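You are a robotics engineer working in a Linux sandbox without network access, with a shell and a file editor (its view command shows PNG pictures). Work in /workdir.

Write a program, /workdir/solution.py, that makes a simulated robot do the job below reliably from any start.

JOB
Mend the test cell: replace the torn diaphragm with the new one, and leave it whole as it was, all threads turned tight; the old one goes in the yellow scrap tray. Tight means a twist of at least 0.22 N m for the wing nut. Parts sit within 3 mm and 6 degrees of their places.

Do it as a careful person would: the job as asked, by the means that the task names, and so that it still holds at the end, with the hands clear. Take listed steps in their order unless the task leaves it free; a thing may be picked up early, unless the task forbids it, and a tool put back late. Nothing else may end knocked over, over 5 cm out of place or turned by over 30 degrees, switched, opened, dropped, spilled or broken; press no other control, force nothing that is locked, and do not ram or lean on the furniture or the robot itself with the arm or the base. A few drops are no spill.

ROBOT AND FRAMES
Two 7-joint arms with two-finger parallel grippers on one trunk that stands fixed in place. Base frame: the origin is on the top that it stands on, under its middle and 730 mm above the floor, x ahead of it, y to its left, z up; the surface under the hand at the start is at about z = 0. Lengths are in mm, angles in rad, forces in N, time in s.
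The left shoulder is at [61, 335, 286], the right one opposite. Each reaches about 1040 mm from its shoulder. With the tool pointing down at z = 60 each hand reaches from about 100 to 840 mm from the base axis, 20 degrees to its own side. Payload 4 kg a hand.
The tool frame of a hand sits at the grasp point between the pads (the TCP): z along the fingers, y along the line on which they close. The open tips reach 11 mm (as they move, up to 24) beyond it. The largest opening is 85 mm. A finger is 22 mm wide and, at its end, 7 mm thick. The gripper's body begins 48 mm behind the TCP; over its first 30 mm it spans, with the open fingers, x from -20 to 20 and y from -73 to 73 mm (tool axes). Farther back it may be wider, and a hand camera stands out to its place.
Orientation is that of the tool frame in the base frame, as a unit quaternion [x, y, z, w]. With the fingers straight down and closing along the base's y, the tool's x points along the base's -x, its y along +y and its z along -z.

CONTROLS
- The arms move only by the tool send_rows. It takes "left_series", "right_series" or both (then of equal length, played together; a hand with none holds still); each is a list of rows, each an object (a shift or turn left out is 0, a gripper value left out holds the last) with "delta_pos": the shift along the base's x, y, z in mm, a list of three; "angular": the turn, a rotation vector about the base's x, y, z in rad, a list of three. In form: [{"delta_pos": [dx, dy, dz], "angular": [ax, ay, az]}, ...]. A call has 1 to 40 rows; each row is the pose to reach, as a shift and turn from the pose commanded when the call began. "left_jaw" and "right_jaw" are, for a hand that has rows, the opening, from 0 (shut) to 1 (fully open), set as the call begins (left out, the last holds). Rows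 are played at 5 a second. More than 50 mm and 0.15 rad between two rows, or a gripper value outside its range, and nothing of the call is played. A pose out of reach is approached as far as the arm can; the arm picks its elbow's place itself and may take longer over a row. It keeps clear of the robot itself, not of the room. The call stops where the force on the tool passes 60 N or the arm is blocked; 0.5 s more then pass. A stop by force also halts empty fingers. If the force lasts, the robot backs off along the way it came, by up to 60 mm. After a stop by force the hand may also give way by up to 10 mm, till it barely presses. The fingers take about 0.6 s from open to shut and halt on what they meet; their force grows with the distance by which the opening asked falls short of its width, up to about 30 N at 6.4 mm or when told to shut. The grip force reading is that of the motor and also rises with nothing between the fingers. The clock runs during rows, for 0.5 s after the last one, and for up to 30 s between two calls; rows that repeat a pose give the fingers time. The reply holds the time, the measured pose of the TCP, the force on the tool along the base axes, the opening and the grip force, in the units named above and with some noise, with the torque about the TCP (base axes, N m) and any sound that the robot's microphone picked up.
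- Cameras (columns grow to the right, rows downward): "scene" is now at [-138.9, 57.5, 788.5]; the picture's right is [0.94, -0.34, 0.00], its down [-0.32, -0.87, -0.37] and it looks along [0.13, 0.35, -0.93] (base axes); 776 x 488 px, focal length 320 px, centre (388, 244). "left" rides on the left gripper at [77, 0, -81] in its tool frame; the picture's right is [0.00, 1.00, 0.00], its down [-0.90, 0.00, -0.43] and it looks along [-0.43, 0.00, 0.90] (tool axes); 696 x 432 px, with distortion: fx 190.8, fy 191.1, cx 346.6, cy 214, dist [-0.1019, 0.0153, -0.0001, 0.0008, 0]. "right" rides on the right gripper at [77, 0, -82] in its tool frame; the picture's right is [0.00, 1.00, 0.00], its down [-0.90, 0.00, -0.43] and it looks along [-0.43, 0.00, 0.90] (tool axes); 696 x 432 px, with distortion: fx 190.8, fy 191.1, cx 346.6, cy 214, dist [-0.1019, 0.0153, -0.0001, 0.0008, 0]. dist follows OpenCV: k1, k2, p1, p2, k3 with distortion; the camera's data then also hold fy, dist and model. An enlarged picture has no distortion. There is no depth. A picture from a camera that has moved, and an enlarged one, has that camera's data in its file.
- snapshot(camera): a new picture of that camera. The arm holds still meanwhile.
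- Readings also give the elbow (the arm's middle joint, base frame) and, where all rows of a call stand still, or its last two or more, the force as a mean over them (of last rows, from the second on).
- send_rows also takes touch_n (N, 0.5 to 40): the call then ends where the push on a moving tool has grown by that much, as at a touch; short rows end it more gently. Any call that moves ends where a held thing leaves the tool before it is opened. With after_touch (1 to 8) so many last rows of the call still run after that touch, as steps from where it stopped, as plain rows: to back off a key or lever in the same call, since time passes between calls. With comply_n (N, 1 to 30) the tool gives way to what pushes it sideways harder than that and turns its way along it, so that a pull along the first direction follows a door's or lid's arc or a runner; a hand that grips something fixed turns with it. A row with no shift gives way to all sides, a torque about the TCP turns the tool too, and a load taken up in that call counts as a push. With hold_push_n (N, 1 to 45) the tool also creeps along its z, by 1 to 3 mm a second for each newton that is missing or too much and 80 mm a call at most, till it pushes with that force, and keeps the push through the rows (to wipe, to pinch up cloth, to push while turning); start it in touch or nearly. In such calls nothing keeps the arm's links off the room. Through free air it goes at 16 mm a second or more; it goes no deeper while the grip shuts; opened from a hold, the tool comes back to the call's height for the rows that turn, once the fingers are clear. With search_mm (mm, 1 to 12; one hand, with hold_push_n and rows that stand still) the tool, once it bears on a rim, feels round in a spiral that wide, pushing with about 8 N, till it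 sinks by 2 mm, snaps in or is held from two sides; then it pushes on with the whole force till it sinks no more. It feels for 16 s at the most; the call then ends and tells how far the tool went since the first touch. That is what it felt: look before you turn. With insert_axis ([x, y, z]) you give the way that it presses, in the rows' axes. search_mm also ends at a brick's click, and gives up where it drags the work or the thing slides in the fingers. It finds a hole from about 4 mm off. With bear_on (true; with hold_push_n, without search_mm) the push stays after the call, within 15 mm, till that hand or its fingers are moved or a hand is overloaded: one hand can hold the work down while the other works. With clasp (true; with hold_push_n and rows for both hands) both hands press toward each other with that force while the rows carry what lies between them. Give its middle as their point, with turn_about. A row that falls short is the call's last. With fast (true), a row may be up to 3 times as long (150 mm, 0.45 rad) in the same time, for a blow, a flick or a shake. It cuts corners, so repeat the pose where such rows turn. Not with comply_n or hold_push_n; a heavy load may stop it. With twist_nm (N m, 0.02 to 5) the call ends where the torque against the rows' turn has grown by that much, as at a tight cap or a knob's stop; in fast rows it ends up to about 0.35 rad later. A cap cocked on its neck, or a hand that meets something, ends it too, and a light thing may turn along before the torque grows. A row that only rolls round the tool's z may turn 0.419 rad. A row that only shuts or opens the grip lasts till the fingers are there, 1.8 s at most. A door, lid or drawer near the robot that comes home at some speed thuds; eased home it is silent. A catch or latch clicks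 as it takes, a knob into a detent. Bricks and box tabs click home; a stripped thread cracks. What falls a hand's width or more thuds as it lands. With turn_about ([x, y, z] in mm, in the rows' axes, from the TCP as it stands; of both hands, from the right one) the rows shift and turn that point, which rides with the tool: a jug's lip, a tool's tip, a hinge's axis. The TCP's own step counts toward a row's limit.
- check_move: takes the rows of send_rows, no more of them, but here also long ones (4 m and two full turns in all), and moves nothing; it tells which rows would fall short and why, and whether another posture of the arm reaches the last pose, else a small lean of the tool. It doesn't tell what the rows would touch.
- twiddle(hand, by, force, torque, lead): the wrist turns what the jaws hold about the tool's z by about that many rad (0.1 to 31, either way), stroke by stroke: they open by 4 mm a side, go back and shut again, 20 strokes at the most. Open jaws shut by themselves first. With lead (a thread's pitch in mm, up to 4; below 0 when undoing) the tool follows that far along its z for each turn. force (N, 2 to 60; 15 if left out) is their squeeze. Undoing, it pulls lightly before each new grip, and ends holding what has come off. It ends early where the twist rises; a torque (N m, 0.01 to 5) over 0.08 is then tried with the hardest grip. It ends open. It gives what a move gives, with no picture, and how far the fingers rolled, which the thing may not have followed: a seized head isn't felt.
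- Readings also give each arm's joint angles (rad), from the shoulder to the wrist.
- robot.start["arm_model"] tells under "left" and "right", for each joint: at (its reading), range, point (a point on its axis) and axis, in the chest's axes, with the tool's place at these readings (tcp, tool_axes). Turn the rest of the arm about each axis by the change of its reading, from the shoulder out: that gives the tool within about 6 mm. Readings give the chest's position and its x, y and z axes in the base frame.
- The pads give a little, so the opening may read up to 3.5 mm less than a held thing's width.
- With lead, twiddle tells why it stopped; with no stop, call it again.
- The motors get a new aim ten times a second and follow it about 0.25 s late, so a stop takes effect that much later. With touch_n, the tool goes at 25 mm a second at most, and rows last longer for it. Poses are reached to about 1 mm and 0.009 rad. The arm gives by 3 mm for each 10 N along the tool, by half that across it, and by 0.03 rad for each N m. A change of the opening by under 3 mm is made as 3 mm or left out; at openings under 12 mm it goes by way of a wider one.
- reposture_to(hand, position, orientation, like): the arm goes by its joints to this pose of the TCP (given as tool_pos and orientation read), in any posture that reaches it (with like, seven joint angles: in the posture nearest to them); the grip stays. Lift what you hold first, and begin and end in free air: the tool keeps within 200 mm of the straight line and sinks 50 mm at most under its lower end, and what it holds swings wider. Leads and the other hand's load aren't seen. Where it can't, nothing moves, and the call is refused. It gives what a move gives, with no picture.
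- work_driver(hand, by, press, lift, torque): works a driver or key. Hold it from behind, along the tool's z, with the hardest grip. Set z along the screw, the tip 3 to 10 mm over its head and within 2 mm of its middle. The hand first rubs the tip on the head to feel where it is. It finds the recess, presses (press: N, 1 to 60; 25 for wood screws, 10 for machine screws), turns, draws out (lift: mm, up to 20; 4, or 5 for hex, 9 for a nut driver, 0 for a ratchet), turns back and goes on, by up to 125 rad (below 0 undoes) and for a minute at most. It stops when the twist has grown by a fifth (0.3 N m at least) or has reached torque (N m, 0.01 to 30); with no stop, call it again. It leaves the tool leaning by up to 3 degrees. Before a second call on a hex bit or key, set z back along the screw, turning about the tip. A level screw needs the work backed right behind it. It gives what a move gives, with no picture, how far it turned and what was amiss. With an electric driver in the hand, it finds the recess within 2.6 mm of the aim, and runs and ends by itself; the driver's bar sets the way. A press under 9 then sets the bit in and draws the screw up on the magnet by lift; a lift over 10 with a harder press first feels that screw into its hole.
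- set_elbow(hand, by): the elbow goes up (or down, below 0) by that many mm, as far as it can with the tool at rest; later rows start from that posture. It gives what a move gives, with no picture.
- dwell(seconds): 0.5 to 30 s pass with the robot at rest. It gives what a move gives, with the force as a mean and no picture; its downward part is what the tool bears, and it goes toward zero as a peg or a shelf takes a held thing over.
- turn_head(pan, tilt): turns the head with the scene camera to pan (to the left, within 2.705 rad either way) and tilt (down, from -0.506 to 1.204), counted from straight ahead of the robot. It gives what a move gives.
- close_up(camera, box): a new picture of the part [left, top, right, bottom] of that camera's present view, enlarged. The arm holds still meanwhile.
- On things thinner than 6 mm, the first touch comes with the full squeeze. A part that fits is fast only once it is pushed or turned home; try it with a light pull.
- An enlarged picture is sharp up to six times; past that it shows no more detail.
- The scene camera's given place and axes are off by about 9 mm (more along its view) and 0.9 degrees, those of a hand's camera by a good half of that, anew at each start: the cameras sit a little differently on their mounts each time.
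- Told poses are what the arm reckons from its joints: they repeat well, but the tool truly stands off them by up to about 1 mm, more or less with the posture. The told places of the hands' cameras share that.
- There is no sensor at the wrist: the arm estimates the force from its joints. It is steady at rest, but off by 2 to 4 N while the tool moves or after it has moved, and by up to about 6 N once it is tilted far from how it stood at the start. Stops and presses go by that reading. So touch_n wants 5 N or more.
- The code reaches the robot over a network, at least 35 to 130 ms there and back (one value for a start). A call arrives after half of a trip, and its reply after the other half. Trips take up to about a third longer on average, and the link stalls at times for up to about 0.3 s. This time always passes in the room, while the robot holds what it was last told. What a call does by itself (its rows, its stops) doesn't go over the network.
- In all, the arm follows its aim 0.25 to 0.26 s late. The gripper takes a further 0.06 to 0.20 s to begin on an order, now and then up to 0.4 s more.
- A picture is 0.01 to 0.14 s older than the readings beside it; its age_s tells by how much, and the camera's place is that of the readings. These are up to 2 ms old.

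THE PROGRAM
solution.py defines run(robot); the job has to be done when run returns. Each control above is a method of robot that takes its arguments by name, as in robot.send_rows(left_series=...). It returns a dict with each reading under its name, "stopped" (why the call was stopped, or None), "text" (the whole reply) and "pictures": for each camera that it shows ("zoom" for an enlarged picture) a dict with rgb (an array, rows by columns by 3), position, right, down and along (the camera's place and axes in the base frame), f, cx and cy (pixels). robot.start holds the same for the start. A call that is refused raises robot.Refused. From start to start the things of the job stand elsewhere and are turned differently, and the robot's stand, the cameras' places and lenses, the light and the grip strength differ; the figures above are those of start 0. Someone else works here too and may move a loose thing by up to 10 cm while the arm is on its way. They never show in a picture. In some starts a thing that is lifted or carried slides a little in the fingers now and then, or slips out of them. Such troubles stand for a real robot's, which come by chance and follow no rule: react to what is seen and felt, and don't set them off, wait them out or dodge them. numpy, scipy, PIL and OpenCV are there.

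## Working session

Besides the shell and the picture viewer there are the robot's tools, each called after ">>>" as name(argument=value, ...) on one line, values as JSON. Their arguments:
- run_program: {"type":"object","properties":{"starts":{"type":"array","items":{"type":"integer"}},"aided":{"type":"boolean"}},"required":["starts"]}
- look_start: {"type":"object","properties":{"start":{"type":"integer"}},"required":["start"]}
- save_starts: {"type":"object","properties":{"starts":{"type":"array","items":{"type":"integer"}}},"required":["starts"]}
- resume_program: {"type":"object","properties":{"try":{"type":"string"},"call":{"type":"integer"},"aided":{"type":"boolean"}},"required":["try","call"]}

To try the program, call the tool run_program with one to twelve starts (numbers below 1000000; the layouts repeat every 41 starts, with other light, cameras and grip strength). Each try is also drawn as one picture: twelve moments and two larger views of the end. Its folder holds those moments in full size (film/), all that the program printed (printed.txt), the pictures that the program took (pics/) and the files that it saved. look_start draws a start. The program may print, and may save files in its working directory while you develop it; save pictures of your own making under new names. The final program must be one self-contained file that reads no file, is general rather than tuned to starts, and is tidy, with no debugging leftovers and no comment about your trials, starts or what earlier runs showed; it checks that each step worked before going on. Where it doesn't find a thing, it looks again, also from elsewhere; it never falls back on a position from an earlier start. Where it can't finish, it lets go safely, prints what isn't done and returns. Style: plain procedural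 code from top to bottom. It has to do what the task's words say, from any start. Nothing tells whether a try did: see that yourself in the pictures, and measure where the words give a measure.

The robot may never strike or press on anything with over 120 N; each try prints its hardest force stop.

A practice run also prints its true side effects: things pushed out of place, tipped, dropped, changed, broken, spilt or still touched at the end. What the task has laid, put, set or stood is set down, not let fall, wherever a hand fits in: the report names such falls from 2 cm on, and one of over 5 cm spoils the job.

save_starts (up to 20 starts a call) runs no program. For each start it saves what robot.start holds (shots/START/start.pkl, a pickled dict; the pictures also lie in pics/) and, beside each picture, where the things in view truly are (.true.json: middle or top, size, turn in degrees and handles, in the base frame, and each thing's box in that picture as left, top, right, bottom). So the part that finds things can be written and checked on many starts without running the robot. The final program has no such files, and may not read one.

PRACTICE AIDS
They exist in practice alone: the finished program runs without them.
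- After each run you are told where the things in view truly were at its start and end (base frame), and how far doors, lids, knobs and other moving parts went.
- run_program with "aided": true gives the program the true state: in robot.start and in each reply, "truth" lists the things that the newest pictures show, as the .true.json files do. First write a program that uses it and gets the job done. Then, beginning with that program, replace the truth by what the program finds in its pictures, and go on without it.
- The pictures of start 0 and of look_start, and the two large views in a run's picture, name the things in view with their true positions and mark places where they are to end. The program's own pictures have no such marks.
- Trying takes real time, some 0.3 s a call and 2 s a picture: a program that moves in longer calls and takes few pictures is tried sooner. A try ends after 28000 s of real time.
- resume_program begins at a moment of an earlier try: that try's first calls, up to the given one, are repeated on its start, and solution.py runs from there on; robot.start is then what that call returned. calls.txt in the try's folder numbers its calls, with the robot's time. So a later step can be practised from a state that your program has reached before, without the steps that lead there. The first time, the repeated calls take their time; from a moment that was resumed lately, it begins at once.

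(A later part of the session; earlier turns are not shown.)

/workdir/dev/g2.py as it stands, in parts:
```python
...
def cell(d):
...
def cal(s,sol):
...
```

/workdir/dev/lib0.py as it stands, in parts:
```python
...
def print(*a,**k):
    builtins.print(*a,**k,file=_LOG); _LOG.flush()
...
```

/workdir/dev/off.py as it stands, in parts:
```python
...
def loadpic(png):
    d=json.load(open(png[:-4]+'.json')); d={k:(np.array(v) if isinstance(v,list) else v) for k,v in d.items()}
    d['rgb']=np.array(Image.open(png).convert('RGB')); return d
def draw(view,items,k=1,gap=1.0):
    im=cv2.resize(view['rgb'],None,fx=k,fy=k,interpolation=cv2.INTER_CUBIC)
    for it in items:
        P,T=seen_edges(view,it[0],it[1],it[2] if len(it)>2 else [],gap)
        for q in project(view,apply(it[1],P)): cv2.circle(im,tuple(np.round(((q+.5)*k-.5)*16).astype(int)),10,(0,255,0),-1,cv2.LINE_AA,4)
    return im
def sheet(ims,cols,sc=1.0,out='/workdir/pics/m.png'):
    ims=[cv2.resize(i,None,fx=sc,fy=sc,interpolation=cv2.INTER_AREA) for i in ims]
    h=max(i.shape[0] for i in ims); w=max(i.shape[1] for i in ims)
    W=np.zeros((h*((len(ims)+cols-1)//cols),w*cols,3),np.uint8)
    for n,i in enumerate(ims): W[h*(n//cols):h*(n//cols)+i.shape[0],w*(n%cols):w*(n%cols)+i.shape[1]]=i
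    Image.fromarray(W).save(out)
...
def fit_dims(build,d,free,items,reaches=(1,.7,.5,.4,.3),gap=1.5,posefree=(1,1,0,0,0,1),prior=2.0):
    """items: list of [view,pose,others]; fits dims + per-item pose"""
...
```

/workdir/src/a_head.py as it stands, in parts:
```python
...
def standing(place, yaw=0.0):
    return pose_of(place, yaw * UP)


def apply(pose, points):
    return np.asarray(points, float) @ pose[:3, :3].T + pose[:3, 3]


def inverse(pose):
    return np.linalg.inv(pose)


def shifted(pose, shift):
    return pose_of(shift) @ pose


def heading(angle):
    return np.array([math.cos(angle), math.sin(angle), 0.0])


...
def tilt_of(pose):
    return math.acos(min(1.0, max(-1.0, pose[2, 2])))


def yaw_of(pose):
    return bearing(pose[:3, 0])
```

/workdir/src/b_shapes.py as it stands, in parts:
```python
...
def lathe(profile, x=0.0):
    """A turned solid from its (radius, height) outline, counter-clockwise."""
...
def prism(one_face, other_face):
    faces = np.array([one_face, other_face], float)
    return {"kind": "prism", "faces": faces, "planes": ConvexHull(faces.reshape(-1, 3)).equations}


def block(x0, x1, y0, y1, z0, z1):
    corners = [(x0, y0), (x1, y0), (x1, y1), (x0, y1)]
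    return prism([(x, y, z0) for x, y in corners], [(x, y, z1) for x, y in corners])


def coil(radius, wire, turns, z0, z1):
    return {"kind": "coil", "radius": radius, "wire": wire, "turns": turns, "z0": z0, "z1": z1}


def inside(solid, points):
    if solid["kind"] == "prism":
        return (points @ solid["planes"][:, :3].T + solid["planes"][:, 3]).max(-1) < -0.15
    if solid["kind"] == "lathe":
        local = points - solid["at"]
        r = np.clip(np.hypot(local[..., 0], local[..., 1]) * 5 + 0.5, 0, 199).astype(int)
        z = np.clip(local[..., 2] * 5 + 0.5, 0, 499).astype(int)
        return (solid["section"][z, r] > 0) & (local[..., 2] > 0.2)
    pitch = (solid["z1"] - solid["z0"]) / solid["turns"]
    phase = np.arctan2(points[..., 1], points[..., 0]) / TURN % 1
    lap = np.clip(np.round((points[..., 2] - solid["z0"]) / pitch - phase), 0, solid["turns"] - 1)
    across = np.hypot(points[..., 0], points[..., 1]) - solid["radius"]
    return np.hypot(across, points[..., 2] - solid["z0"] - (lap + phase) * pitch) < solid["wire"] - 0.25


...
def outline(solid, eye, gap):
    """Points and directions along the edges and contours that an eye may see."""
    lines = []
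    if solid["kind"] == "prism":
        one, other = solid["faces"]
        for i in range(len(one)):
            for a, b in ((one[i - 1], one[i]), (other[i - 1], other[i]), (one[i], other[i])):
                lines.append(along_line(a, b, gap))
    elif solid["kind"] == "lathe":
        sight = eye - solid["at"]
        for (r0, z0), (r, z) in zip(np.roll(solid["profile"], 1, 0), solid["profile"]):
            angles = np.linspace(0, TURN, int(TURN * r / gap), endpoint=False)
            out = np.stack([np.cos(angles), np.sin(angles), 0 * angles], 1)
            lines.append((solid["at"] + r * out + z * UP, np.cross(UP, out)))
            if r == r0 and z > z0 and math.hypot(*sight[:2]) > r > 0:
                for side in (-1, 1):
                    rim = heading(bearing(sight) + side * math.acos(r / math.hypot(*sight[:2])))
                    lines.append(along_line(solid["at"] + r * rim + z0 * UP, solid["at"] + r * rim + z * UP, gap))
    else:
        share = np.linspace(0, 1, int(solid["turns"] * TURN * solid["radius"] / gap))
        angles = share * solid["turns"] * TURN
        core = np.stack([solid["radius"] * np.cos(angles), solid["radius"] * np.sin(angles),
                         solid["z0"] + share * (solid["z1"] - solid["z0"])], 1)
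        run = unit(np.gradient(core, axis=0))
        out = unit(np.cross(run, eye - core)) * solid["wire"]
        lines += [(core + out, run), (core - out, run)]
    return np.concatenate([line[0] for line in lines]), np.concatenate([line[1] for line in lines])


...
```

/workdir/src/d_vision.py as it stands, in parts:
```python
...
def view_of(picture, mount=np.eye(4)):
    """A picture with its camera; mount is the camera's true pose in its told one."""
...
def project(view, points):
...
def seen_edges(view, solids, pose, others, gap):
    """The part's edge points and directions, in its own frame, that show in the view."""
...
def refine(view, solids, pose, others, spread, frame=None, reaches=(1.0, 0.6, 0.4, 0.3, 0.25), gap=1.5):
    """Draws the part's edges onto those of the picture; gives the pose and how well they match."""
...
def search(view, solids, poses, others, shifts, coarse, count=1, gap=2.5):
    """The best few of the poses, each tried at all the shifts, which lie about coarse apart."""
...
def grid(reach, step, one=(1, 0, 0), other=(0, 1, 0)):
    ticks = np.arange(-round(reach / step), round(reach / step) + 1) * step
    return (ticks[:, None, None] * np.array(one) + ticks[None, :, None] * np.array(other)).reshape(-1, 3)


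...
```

```bash
cd /workdir; cat > dev/g4.py <<'EOF'
exec(open('/workdir/dev/g2.py').read().split("if __name__")[0])
d.update({'px': 106, 'py': 45.5, 'pz': 6, 'bx':83,'hx': 96, 'hy': 34, 'hr': 5.7, 'hz': 10.4,'nz': 72.35, 'w0': 7.3, 'w1': 18.7, 'z1': 78.6, 'w2': 18.7, 'z2': 89, 'wy': 3.9})
for rnd in range(2):
    items=[]
    for s in (12,35,7,2):
        vs,p,m=cal(s,cell(d)); items+=[[v,p,[]] for v in vs[1:]]
    d=fit_dims(cell,d,[k for k in d if k not in('ph','cx','cy')],items,reaches=(.8,.7,.5,.4,.3),gap=2.5); print(d)
sheet([draw(it[0],[(cell(d),it[1])],k=2,gap=2)[:750,200:1200] for it in (items[2],items[11])],2)
EOF
python3 dev/g4.py
```

```text
12 [-0.57  0.61  0.  ] 44.93 [-7.86 -1.43  1.01] [ 0.35 -0.31  0.07] 0.383 3.0
35 [-0.06 -0.16  0.  ] 45.07 [ 3.78 -5.95  6.08] [ 0.16 -0.4   0.41] 0.369 3.0
7 [-0.33 -0.21  0.  ] -44.98 [-3.46  2.39  3.  ] [-0.16 -0.46  0.48] 0.441 2.9
2 [ 0.66 -0.33  0.  ] 44.9 [0.53 1.49 1.42] [ 0.63 -0.04 -0.07] 0.401 2.9
{'px': 105.86, 'py': 45.33, 'pz': 5.2, 'bx': 83.18, 'by': 36.24, 'bz': 41.7, 'cx': 83, 'cy': 29, 'dc': 2.77, 'dr': 3.0, 'hx': 95.96, 'hy': 33.85, 'hr': 5.54, 'hz': 10.8, 'ph': 0, 'nx': 68.14, 'nr': 9.44, 'nz': 72.33, 'w0': 7.03, 'w1': 18.69, 'z1': 78.39, 'w2': 18.82, 'z2': 88.98, 'wy': 3.72}
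12 [-0.6   0.63  0.  ] 44.93 [-7.69 -1.55  1.13] [ 0.31 -0.36  0.07] 0.343 2.3
35 [-0.02 -0.13  0.  ] 45.06 [ 3.72 -6.11  6.13] [ 0.13 -0.39  0.42] 0.354 2.4
7 [-0.33 -0.21  0.  ] -44.97 [-3.46  2.31  2.92] [-0.18 -0.45  0.48] 0.42 2.2
2 [ 0.67 -0.34  0.  ] 44.9 [0.77 1.27 1.61] [ 0.58 -0.1  -0.1 ] 0.354 2.1
{'px': 105.69, 'py': 45.3, 'pz': 5.29, 'bx': 83.21, 'by': 36.22, 'bz': 41.72, 'cx': 83, 'cy': 29, 'dc': 2.81, 'dr': 3.0, 'hx': 96.1, 'hy': 33.68, 'hr': 5.34, 'hz': 11.2, 'ph': 0, 'nx': 68.12, 'nr': 9.44, 'nz': 72.21, 'w0': 7.04, 'w1': 18.75, 'z1': 78.54, 'w2': 18.74, 'z2': 88.98, 'wy': 3.71}
```

View /workdir/pics/m.png

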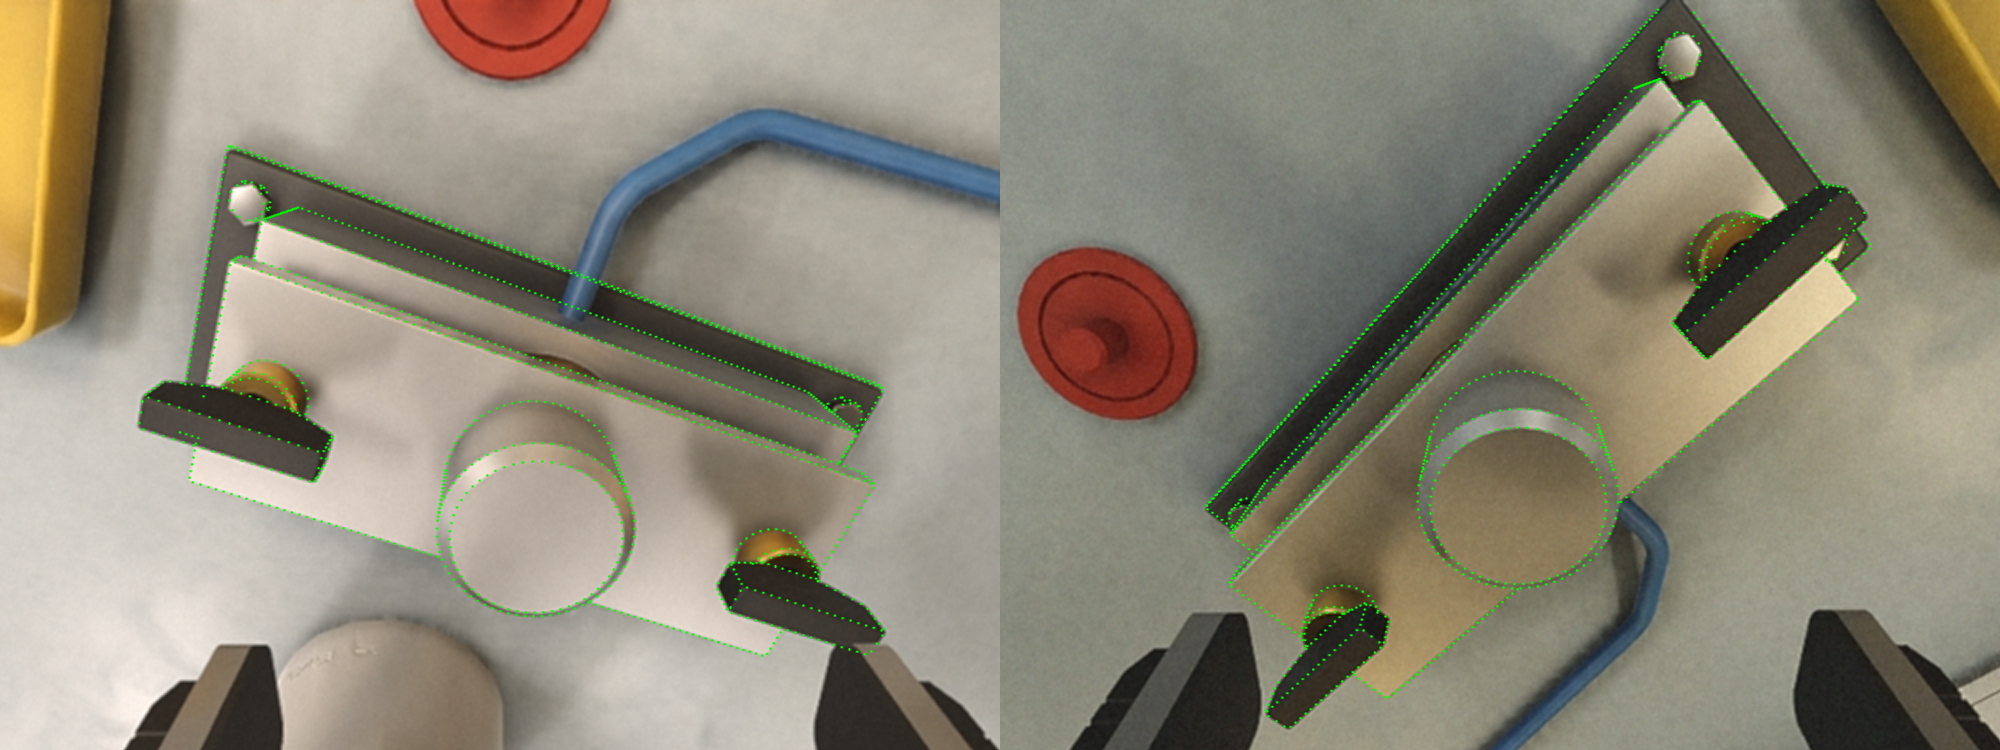

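```bash
cd /workdir; cat > dev/g5.py <<'EOF'
exec(open('/workdir/dev/off.py').read())
def tube(ri,ro,z0,z1,ci,co): return [(ri,z0),(ro,z0),(ro,z1-co),(ro-co,z1),(ri+ci,z1),(ri,z1-ci)]
B=dict(
 cap=(lambda d:[lathe([(0,0),(d['rs'],0),(d['rs'],5),(16,5),(16,16-d['c']),(16-d['cr'],16),(0,16)])],dict(rs=11,c=3,cr=3),['c','cr']),
 spring=(lambda d:[coil(d['r'],d['w'],d['n'],d['z0'],d['z1'])],dict(r=14,w=2,n=5,z0=2,z1=28),['w','z0','z1']),
 piston=(lambda d:[lathe([(d['ri'],0),(19,0),(19,6-d['cf']),(19-d['cf'],6),(d['ro'],6),(d['ro'],27-d['co']),(d['ro']-d['cr'],27),(d['ri']+d['ci'],27),(d['ri'],27-d['ci'])])],dict(ri=7.5,cf=.3,ro=11,co=1,cr=1,ci=.8),['ri','ro','ci','co','cr']),
 ring=(lambda d:[lathe(tube(d['ri'],28,0,14,d['ci'],d['co']))],dict(ri=20.5,ci=1.2,co=1),['ri','ci','co']),
 dia=(lambda d:[lathe([(0,0),(27.5,0),(27.5,3),(d['g1'],3),(d['g0'],3),(d['rb'],3),(d['rb'],19-d['c']),(d['rb']-d['c'],19),(0,19)])],dict(g1=20.7,g0=19.5,rb=6.5,c=.8),['g1','g0','rb','c']))
P='/workdir/runs/011_start1/pics/%d_zoom.png'
sets=dict(cap=((114,134,138),70,(212,333)),spring=((143,161,165),45,(428,251)),piston=((170,190,194),39,(374,233)),ring=((199,217,221),39,(159,277)),dia=((226,244,248),36,(137,117)))
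ims=[]
for k,(ns,z,pk) in sets.items():
    build,d,free=B[k]; items=[]
    for i,n in enumerate(ns):
        v=view_of(loadpic(P%n)); p=standing((226.3,226.3,z) if i==0 else (*pk,0),-135*DEG)
        poses=[shifted(p,dz*UP) for dz in range(-10,11,2)]
        p=search(v,build(d),poses,[],grid(12,.8),.8,gap=2)[0]
        p,q=refine(v,build(d),p,[],[3,3,3,.01,.01,.3 if k=='spring' else 0]); items.append([v,p,[]])
    d=fit_dims(build,d,free,items,reaches=(.8,.7,.5,.4,.3,.25,.2),gap=1,posefree=(1,1,1,0,0,k=='spring')); print(k,d,[it[1][:3,3] for it in items])
    ims+=[draw(it[0],[(build(d),it[1])],k=1,gap=1)[:,120:580] for it in items[:3]]
sheet([ims[j*3+i] for i in range(3) for j in range(5)],5,.85)
EOF
python3 dev/g5.py
```

```text
cap {'rs': 11, 'c': 3.01, 'cr': 2.99} [array([228.29, 224.27,  72.96]), array([214.43, 330.78,   2.96]), array([214.54, 330.43,   2.53])]
spring {'r': 14, 'w': 1.99, 'n': 5, 'z0': 2.16, 'z1': 28.06} [array([227.53, 223.08,  46.72]), array([427.84, 247.49,  -0.47]), array([430.54, 249.37,  10.53])]
piston {'ri': 7.45, 'cf': 0.3, 'ro': 11.06, 'co': 0.78, 'cr': 0.74, 'ci': 0.75} [array([227.83, 223.72,  41.11]), array([376.16, 230.99,   3.32]), array([376.98, 230.47,   2.54])]
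ring {'ri': 20.95, 'ci': 1.04, 'co': 1.01} [array([228.56, 223.97,  42.07]), array([161.27, 274.89,   2.61]), array([161.13, 274.91,   2.45])]
dia {'g1': 20.89, 'g0': 19.36, 'rb': 7.09, 'c': 1.57} [array([228.37, 223.81,  37.26]), array([138.67, 115.1 ,   2.29]), array([139.95, 114.48,   1.33])]
```

View /workdir/pics/m.png

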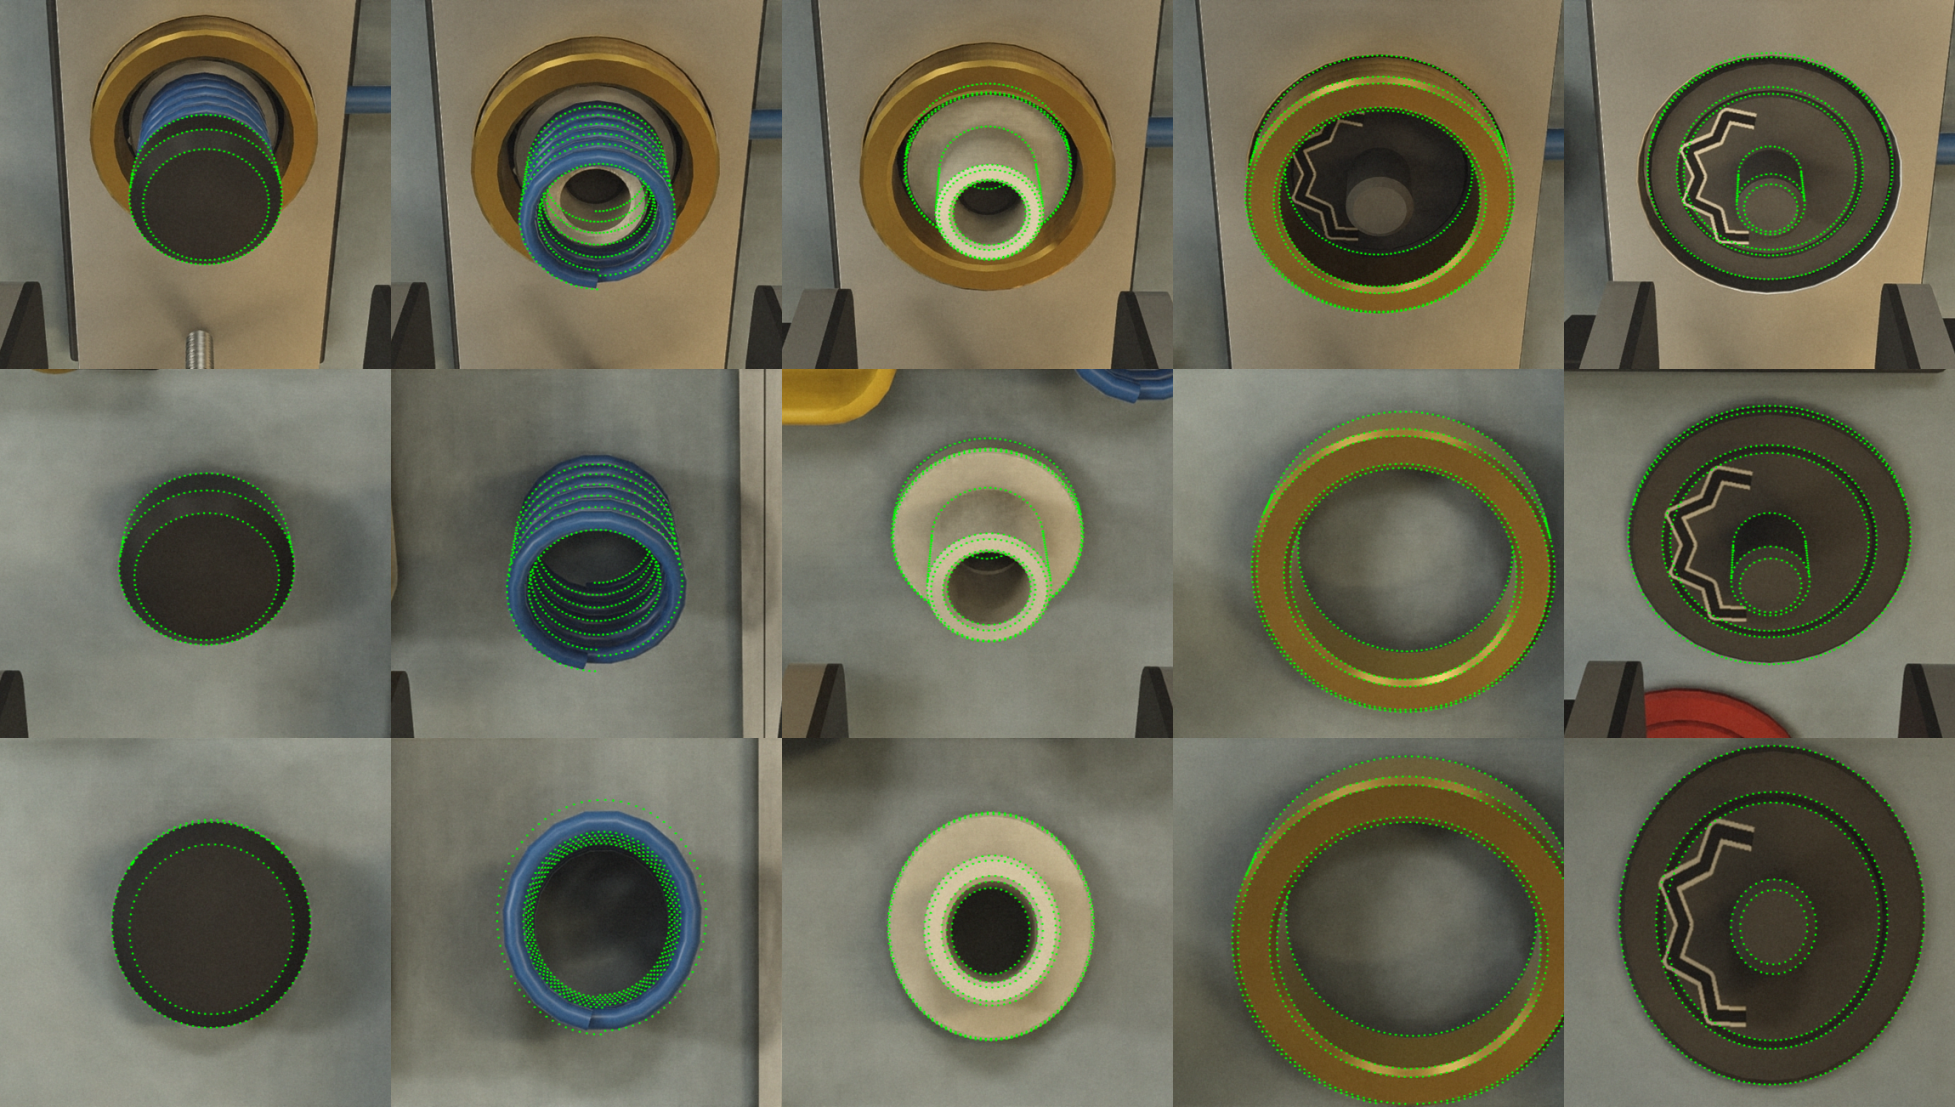

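```bash
cd /workdir; cat > dev/g6.py <<'EOF'
exec(open('/workdir/dev/off.py').read())
P='/workdir/runs/011_start1/pics/%d_zoom.png'
build=lambda d:[coil(d['r'],d['w'],d['n'],d['z0'],d['z1'])]
d=dict(r=14,w=2,n=5,z0=2,z1=28)
items=[]
for n,p in ((143,(228.3,224.2,47.8)),(161,(430.3,249,2.7)),(165,(430.3,249,2.5))):
    v=view_of(loadpic(P%n)); p=standing(p,-135*DEG)
    p=search(v,build(d),[p],[],grid(3,.4),.4,gap=2)[0]
    p,q=refine(v,build(d),p,[],[3,3,0,0,0,.1]); items.append([v,p,[]]); print(p[:3,3],yaw_of(p)/DEG,q)
d=fit_dims(build,d,['r','w','z0','z1'],items,reaches=(.7,.5,.4,.3,.25,.2),gap=1,posefree=(1,1,0,0,0,1)); print(d,[it[1][:3,3] for it in items])
sheet([draw(it[0],[(build(d),it[1])],k=2.4,gap=1)[200:920,540:1200] for it in items],3)
EOF
python3 dev/g6.py
```

```text
[227.77 223.22  47.8 ] -135.21022252461648 0.39318082585469344
[429.13 248.52   2.7 ] -134.6623246240991 0.3786111539702255
[430.21 248.82   2.5 ] -135.010546499121 0.39913071772148784
{'r': 14.0, 'w': 1.97, 'n': 5, 'z0': 1.58, 'z1': 28.25} [array([227.68, 223.2 ,  47.8 ]), array([429.06, 248.44,   2.7 ]), array([430.19, 248.83,   2.5 ])]
```

View /workdir/pics/m.png

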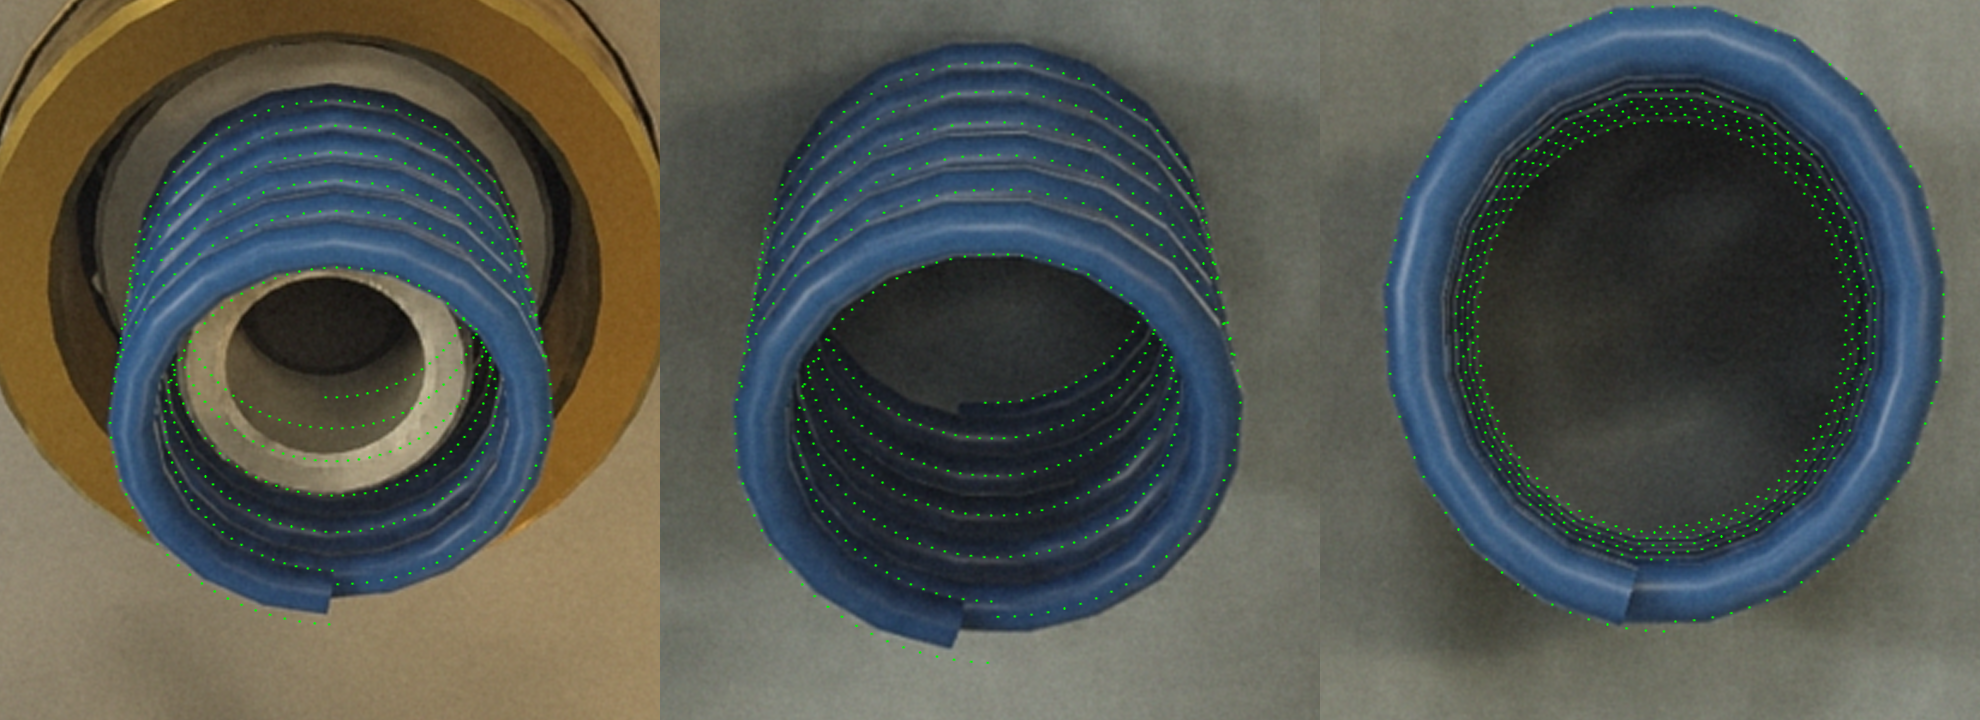

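```bash
cd /workdir; cat > dev/g6.py <<'EOF'
exec(open('/workdir/dev/off.py').read())
P='/workdir/runs/011_start1/pics/%d_zoom.png'
build=lambda d:[coil(d['r'],d['w'],d['n'],d['z0'],d['z1'])]
def blue(pic):
    f=pic['rgb'].astype(float)+10
    b=np.clip(np.log(f[...,2]/f[...,0])/0.5,0,1)
    return dict(pic,rgb=np.repeat((25*np.exp(b*1.5))[...,None],3,2).astype(np.uint8))
for w0,z1 in ((1.6,27),(1.8,28),(1.5,28.5),(2,26)):
  d=dict(r=16-w0-.1,w=w0,n=5,z0=w0,z1=z1)
  items=[]; raw=[]
  for n,p in ((143,(228.3,224.1,47.8)),(161,(430.2,248.9,2.7)),(165,(430.2,248.85,2.5))):
    pic=loadpic(P%n); v=view_of(blue(pic)); p=standing(p,-135*DEG); raw.append(view_of(pic))
    items.append([v,p,[]])
  d=fit_dims(build,d,['r','w','z0','z1'],items,reaches=(.7,.5,.4,.3,.25,.2),gap=1,posefree=(1,1,0,0,0,0)); print(d,[it[1][:3,3] for it in items],[round(refine(it[0],build(d),it[1],[],[0]*6)[1],2) for it in items],[round(refine(r,build(d),it[1],[],[0]*6)[1],2) for it,r in zip(items,raw)])
  if w0==1.6: sheet([draw(r,[(build(d),it[1])],k=2.4,gap=1)[200:920,540:1200] for it,r in zip(items,raw)]+[draw(it[0],[(build(d),it[1])],k=2.4,gap=1)[200:920,540:1200] for it in items],3,.8)
EOF
python3 dev/g6.py
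```

```text
{'r': 14.46, 'w': 1.66, 'n': 5, 'z0': 0.37, 'z1': 25.74} [array([227.76, 223.61,  47.8 ]), array([429.4 , 248.55,   2.7 ]), array([430.21, 249.05,   2.5 ])] [0.37, 0.47, 0.59] [0.3, 0.35, 0.44]
{'r': 14.24, 'w': 1.81, 'n': 5, 'z0': 1.31, 'z1': 26.91} [array([228.13, 223.8 ,  47.8 ]), array([429.72, 248.52,   2.7 ]), array([430.17, 248.87,   2.5 ])] [0.39, 0.4, 0.59] [0.33, 0.33, 0.42]
{'r': 14.36, 'w': 1.55, 'n': 5, 'z0': 2.19, 'z1': 28.3} [array([228.44, 224.27,  47.8 ]), array([430.23, 248.76,   2.7 ]), array([430.17, 248.88,   2.5 ])] [0.41, 0.42, 0.57] [0.34, 0.36, 0.44]
{'r': 14.19, 'w': 2.03, 'n': 5, 'z0': 0.93, 'z1': 25.01} [array([227.78, 223.7 ,  47.8 ]), array([429.78, 248.63,   2.7 ]), array([430.17, 248.91,   2.5 ])] [0.33, 0.48, 0.54] [0.29, 0.32, 0.39]
```

View /workdir/pics/m.png

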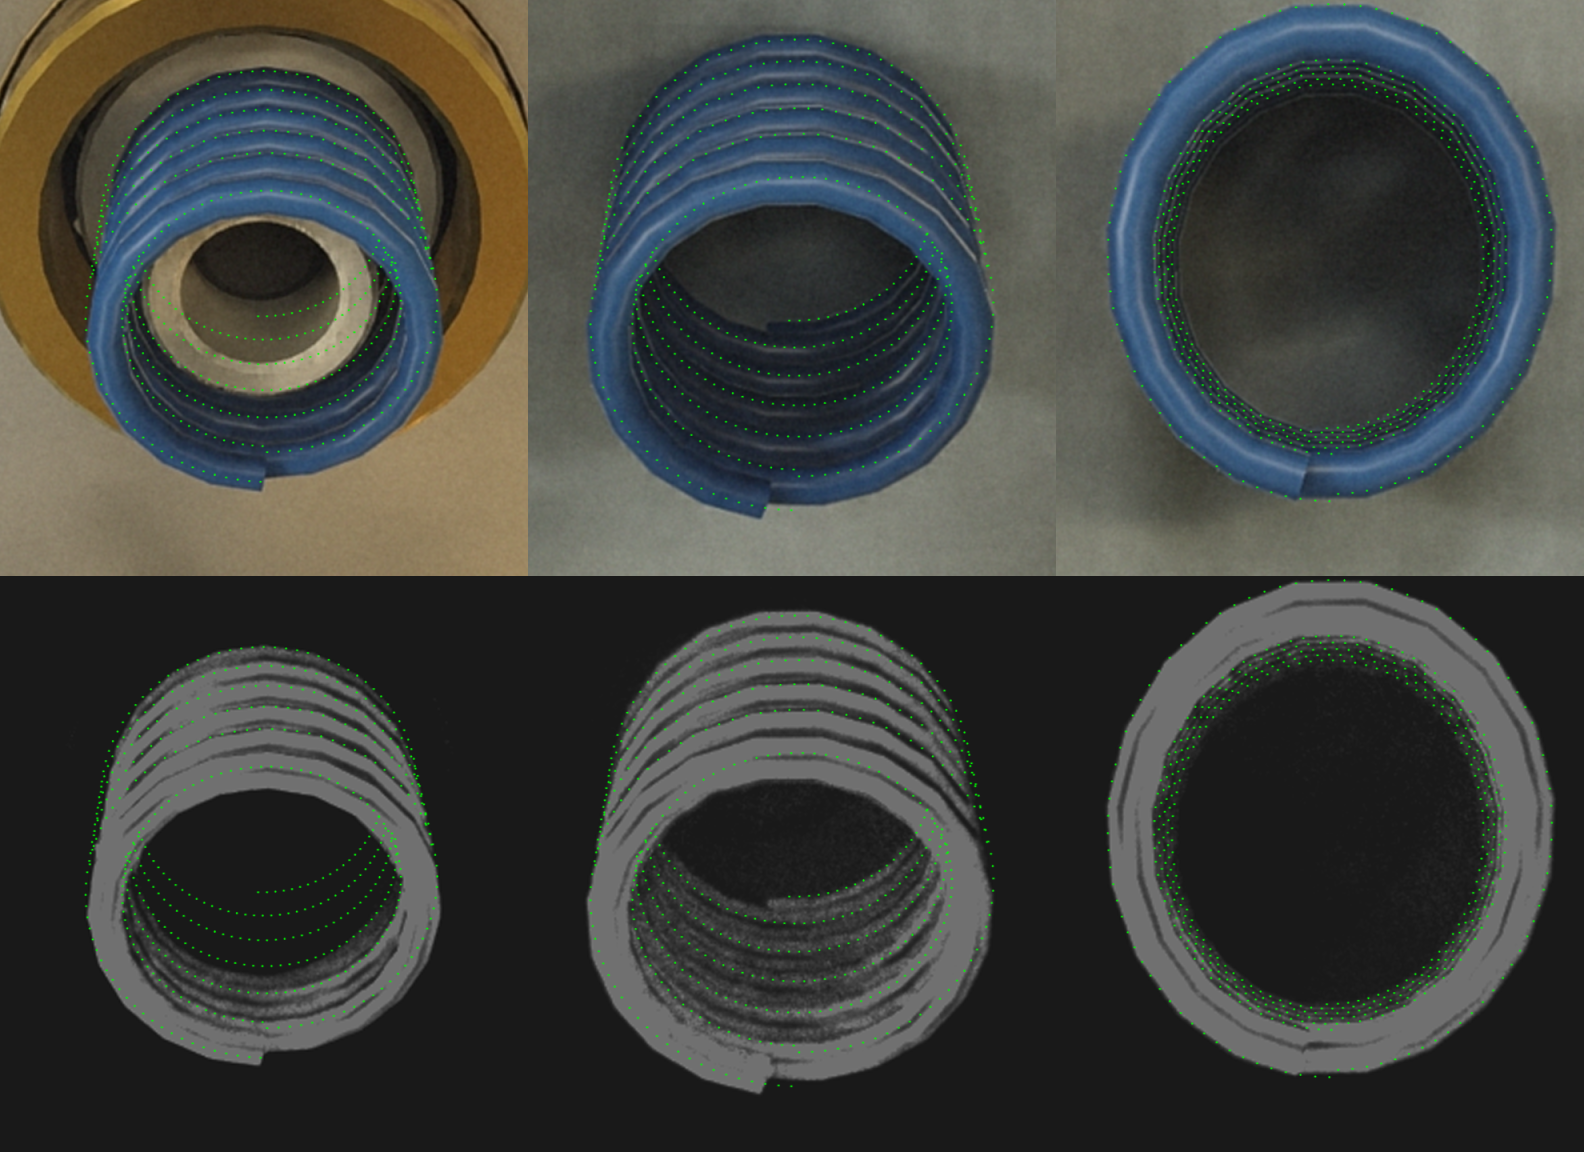

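```bash
cd /workdir; sed -i 's/n=5/n=6/; s/((1.6,27),(1.8,28),(1.5,28.5),(2,26))/((1.6,28),(1.8,28),(1.5,28.5),(2,28))/; s/if w0==1.6: sheet.*/if w0==1.8: sheet([draw(r,[(build(d),it[1])],k=2.4,gap=1)[200:920,540:1200] for it,r in zip(items,raw)],3,.8)/; s/v=view_of(blue(pic))/v=view_of(pic)/' dev/g6.py; python3 dev/g6.py
```

```text
{'r': 14.27, 'w': 1.66, 'n': 6, 'z0': 1.57, 'z1': 28.17} [array([228.38, 224.08,  47.8 ]), array([430.08, 248.99,   2.7 ]), array([430.15, 248.88,   2.5 ])] [0.35, 0.34, 0.44] [0.35, 0.34, 0.44]
{'r': 14.16, 'w': 1.79, 'n': 6, 'z0': 0.69, 'z1': 28.1} [array([228.21, 223.84,  47.8 ]), array([429.99, 249.02,   2.7 ]), array([430.11, 248.85,   2.5 ])] [0.35, 0.35, 0.41] [0.35, 0.35, 0.41]
{'r': 14.38, 'w': 1.51, 'n': 6, 'z0': 1.24, 'z1': 28.64} [array([228.34, 224.02,  47.8 ]), array([429.94, 249.01,   2.7 ]), array([430.23, 248.85,   2.5 ])] [0.38, 0.35, 0.42] [0.38, 0.35, 0.42]
{'r': 13.94, 'w': 1.98, 'n': 6, 'z0': 1.65, 'z1': 28.28} [array([228.42, 224.09,  47.8 ]), array([430.15, 248.91,   2.7 ]), array([430.14, 248.89,   2.5 ])] [0.35, 0.31, 0.38] [0.35, 0.31, 0.38]
```

View /workdir/pics/m.png

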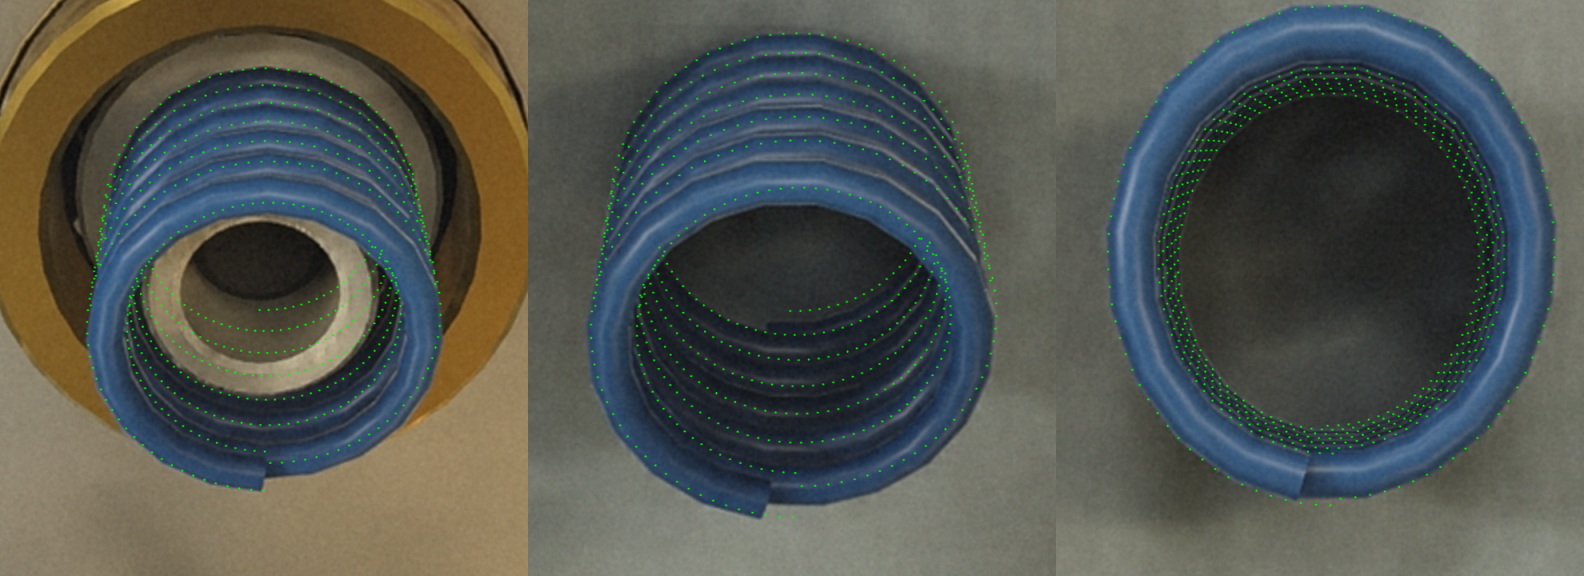

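```bash
cd /workdir; python3 - <<'EOF'
s=open('src/b_shapes.py').read()
s=s.replace('''def coil(radius, wire, turns, z0, z1):
    return {"kind": "coil", "radius": radius, "wire": wire, "turns": turns, "z0": z0, "z1": z1}
''','''def coil(radius, wire, turns, heights):
    """A wound wire whose middle has these heights after these turns."""
    return {"kind": "coil", "radius": radius, "wire": wire, "turns": turns, "heights": heights}
''')
s=s.replace('''    pitch = (solid["z1"] - solid["z0"]) / solid["turns"]
    phase = np.arctan2(points[..., 1], points[..., 0]) / TURN % 1
    lap = np.clip(np.round((points[..., 2] - solid["z0"]) / pitch - phase), 0, solid["turns"] - 1)
    across = np.hypot(points[..., 0], points[..., 1]) - solid["radius"]
    return np.hypot(across, points[..., 2] - solid["z0"] - (lap + phase) * pitch) < solid["wire"] - 0.25
''','''    laps = np.arctan2(points[..., 1:2], points[..., :1]) / TURN % 1 + np.arange(solid["turns"][-1])
    above = np.abs(points[..., 2:] - np.interp(laps, solid["turns"], solid["heights"])).min(-1)
    return np.hypot(np.hypot(points[..., 0], points[..., 1]) - solid["radius"], above) < solid["wire"] - 0.25
''')
s=s.replace('''        share = np.linspace(0, 1, int(solid["turns"] * TURN * solid["radius"] / gap))
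        angles = share * solid["turns"] * TURN
        core = np.stack([solid["radius"] * np.cos(angles), solid["radius"] * np.sin(angles),
                         solid["z0"] + share * (solid["z1"] - solid["z0"])], 1)
''','''        laps = np.linspace(0, solid["turns"][-1], int(solid["turns"][-1] * TURN * solid["radius"] / gap))
        core = np.stack([solid["radius"] * np.cos(TURN * laps), solid["radius"] * np.sin(TURN * laps),
                         np.interp(laps, solid["turns"], solid["heights"])], 1)
''')
open('src/b_shapes.py','w').write(s)
EOF
cat > dev/g6.py <<'EOF'
exec(open('/workdir/dev/off.py').read())
P='/workdir/runs/011_start1/pics/%d_zoom.png'
build=lambda d:[coil(d['r'],d['w'],[0,.5,1,5,5.5,6],[d['z0'],d['za'],d['zb'],d['zc'],d['zd'],d['z1']])]
for w0 in (1.6,1.8,2):
  d=dict(r=16-w0-.1,w=w0,z0=2,za=2,zb=4.6,zc=25.4,zd=28,z1=28)
  items=[]
  for n,p,y in ((143,(228.3,224.1,47.8),-135),(161,(430.2,248.9,2.7),-143),(165,(430.2,248.85,2.5),-143)):
    items.append([view_of(loadpic(P%n)),standing(p,y*DEG),[]])
  d=fit_dims(build,d,list(d),items,reaches=(.5,.5,.4,.3,.25,.2),gap=1,posefree=(1,1,0,0,0,0)); print(d,[it[1][:3,3] for it in items],[round(refine(it[0],build(d),it[1],[],[0]*6)[1],2) for it in items])
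  if w0==1.8: sheet([draw(it[0],[(build(d),it[1])],k=2.4,gap=1)[200:920,540:1200] for it in items],3,.8)
EOF
python3 dev/g6.py
```

```text
{'r': 14.19, 'w': 1.58, 'z0': 2.22, 'za': 2.56, 'zb': 4.4, 'zc': 25.86, 'zd': 27.06, 'z1': 28.83} [array([228.33, 223.92,  47.8 ]), array([429.83, 248.95,   2.7 ]), array([430.16, 248.95,   2.5 ])] [0.38, 0.4, 0.43]
{'r': 14.07, 'w': 1.68, 'z0': 2.67, 'za': 2.47, 'zb': 3.22, 'zc': 24.87, 'zd': 28.45, 'z1': 28.5} [array([228.32, 223.9 ,  47.8 ]), array([429.8 , 248.92,   2.7 ]), array([430.1 , 248.86,   2.5 ])] [0.41, 0.41, 0.44]
{'r': 13.82, 'w': 1.95, 'z0': 2.77, 'za': 2.92, 'zb': 3.59, 'zc': 25.42, 'zd': 27.67, 'z1': 28.65} [array([228.39, 223.95,  47.8 ]), array([429.9 , 248.76,   2.7 ]), array([430.13, 248.89,   2.5 ])] [0.41, 0.39, 0.36]
```

View /workdir/pics/m.png

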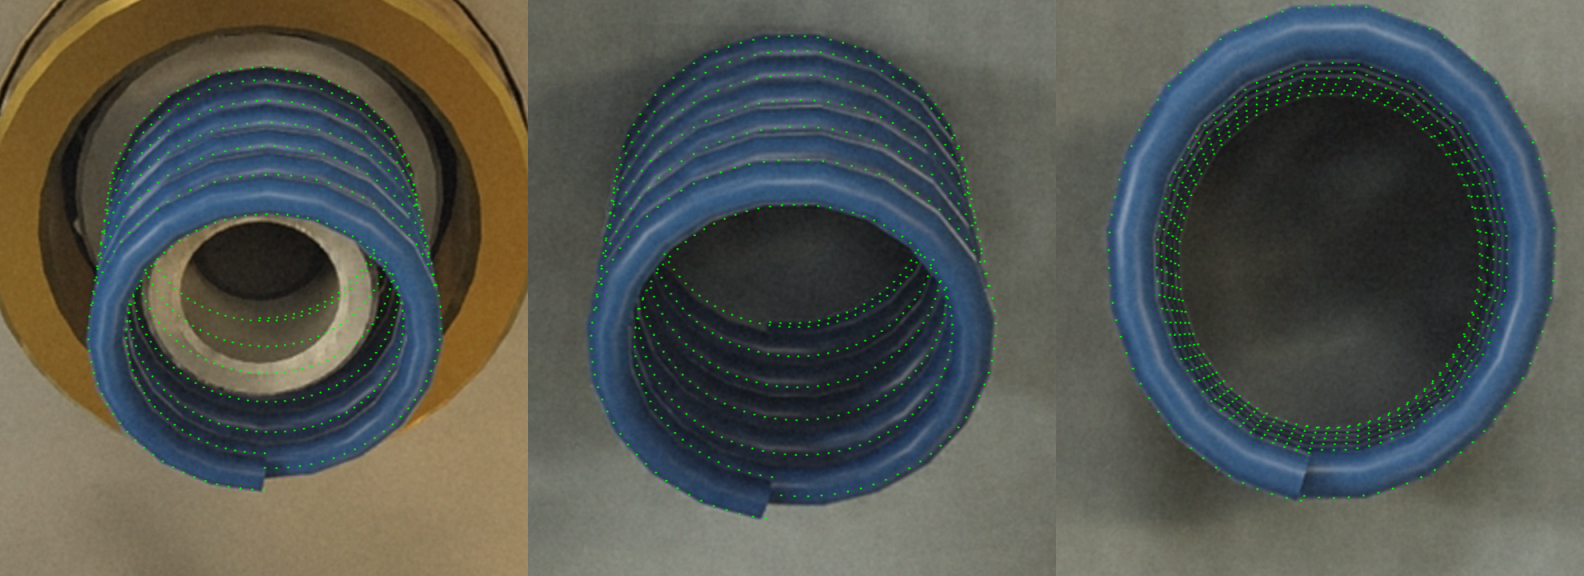

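```bash
cd /workdir; cat > src/c_parts.py <<'EOF'
# ------------------------------------------------------------------- parts

STUD_X = 68.1
PITCH = 1.25
HEXAGON = [5.5 * heading(i * TURN / 6) for i in range(6)]
WING = [(7.1, 11.3), (18.75, 17.5), (18.75, 28), (-18.75, 28), (-18.75, 17.5), (-7.1, 11.3)]

PLATE = block(-105.8, 105.8, -45.4, 45.4, 0, 5.4)
BODY = block(-83.1, 83.1, -36.1, 36.1, 5.4, 41.9)
BOLTS = [prism([p + (x, y, 5.4) for p in HEXAGON], [p + (x, y, 10.8) for p in HEXAGON])
         for x in (-96, 96) for y in (-33.8, 33.8)]
STUDS = [lathe([(0, 42), (4, 42), (4, 68), (3, 69), (0, 69)], x) for x in (-STUD_X, STUD_X)]
COVER = [block(-83, 83, -29, 29, 0, 8), lathe([(0, 8), (22, 8), (22, 35), (19, 38), (0, 38)])]
NUT = [lathe([(0, 0), (9.45, 0), (9.45, 10.3), (8.45, 11.3), (0, 11.3)]),
       prism([(x, -3.75, z) for x, z in WING], [(x, 3.75, z) for x, z in WING])]
CAP = [lathe([(0, 0), (11, 0), (11, 5), (16, 5), (16, 13), (13, 16), (0, 16)])]
SPRING = [coil(14.1, 1.7, [0, 0.65, 5.35, 6], [1.9, 1.9, 28.3, 28.3])]
PISTON = [lathe([(7.5, 0), (19, 0), (19, 6), (11, 6), (11, 26.2), (10.2, 27), (8.3, 27), (7.5, 26.2)])]
RING = [lathe([(21, 0), (28, 0), (28, 13), (27, 14), (22, 14), (21, 13)])]
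DIAPHRAGM = [lathe([(0, 0), (27.5, 0), (27.5, 3), (20.9, 3), (19.4, 3), (7, 3), (7, 17.5), (5.5, 19), (0, 19)])]


def tip_of(opening):
    """How far the finger tips reach beyond the TCP."""
    return float(np.interp(opening, [0, 20, 40, 56, 72, 85], [24, 24, 22.6, 19.9, 16, 11]))


def fingers(opening):
    """The gripper as blocks in the tool frame."""
    tip, pad = tip_of(opening), opening / 2
    return [block(-x, x, side * (pad + inner), side * (pad + outer), tip - back, tip - front)
            for side in (-1, 1)
            for x, inner, outer, back, front in ((11.5, -0.3, 8, 38, -0.5), (8, 6, 16, 50, 6), (14, 6, 26, 75, 36))]


EOF
cat > dev/g7.py <<'EOF'
exec(open('/workdir/dev/off.py').read())
P='/workdir/runs/011_start1/pics/%d_zoom.png'
CAM=np.eye(4); CAM[:3]=np.stack([[0,1,0],[-.9025,0,-.431],[-.431,0,.9025],[77,0,-82]],1)
ims=[]
for n,op,sol,h in ((114,50,None,0),(121,32,CAP,29.5),(148,32,SPRING,35.5),(177,22,PISTON,39.5),(204,56,RING,26),(233,12,DIAPHRAGM,31)):
    pic=loadpic(P%n); v=view_of(pic); tool=v['told']@inverse(CAM)
    v['pose']=shifted(v['told'],(-2.1,2.2,-2.7))
    its=[(fingers(op),tool)]
    im=draw(v,its,gap=.7)
    if sol:
        v['fingers']=[(fingers(op),tool)]
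        p=standing(tool[:3,3]-h*UP,-135*DEG)
        p2,q=refine(v,sol,p,[],[3,1,3,.02,.1,.02],frame=tool); print(n,(inverse(p)@p2)[:3,3],tilt_of(p2)/DEG,q)
        for x in project(v,apply(p2,seen_edges(v,sol,p2,[],1)[0])): cv2.circle(im,tuple(np.round(x).astype(int)),1,(255,0,0),-1)
    ims.append(im)
sheet(ims,3,.9)
EOF
python3 dev/g7.py
```

```text
121 [-0.52 -0.99 -0.84] 0.27862469128180173 0.6037041191123417
148 [ 0.26 -0.82 -0.37] 0.6130246884024606 0.5643843348692854
177 [ 0.59 -0.79 -0.03] 0.7286529827308194 0.4991783471361081
204 [ 0.56 -0.25 -1.36] 1.1094200118449586 0.2064844092226195
233 [-0.14  0.11  0.52] 1.0338819280700149 0.15382273198978222
```

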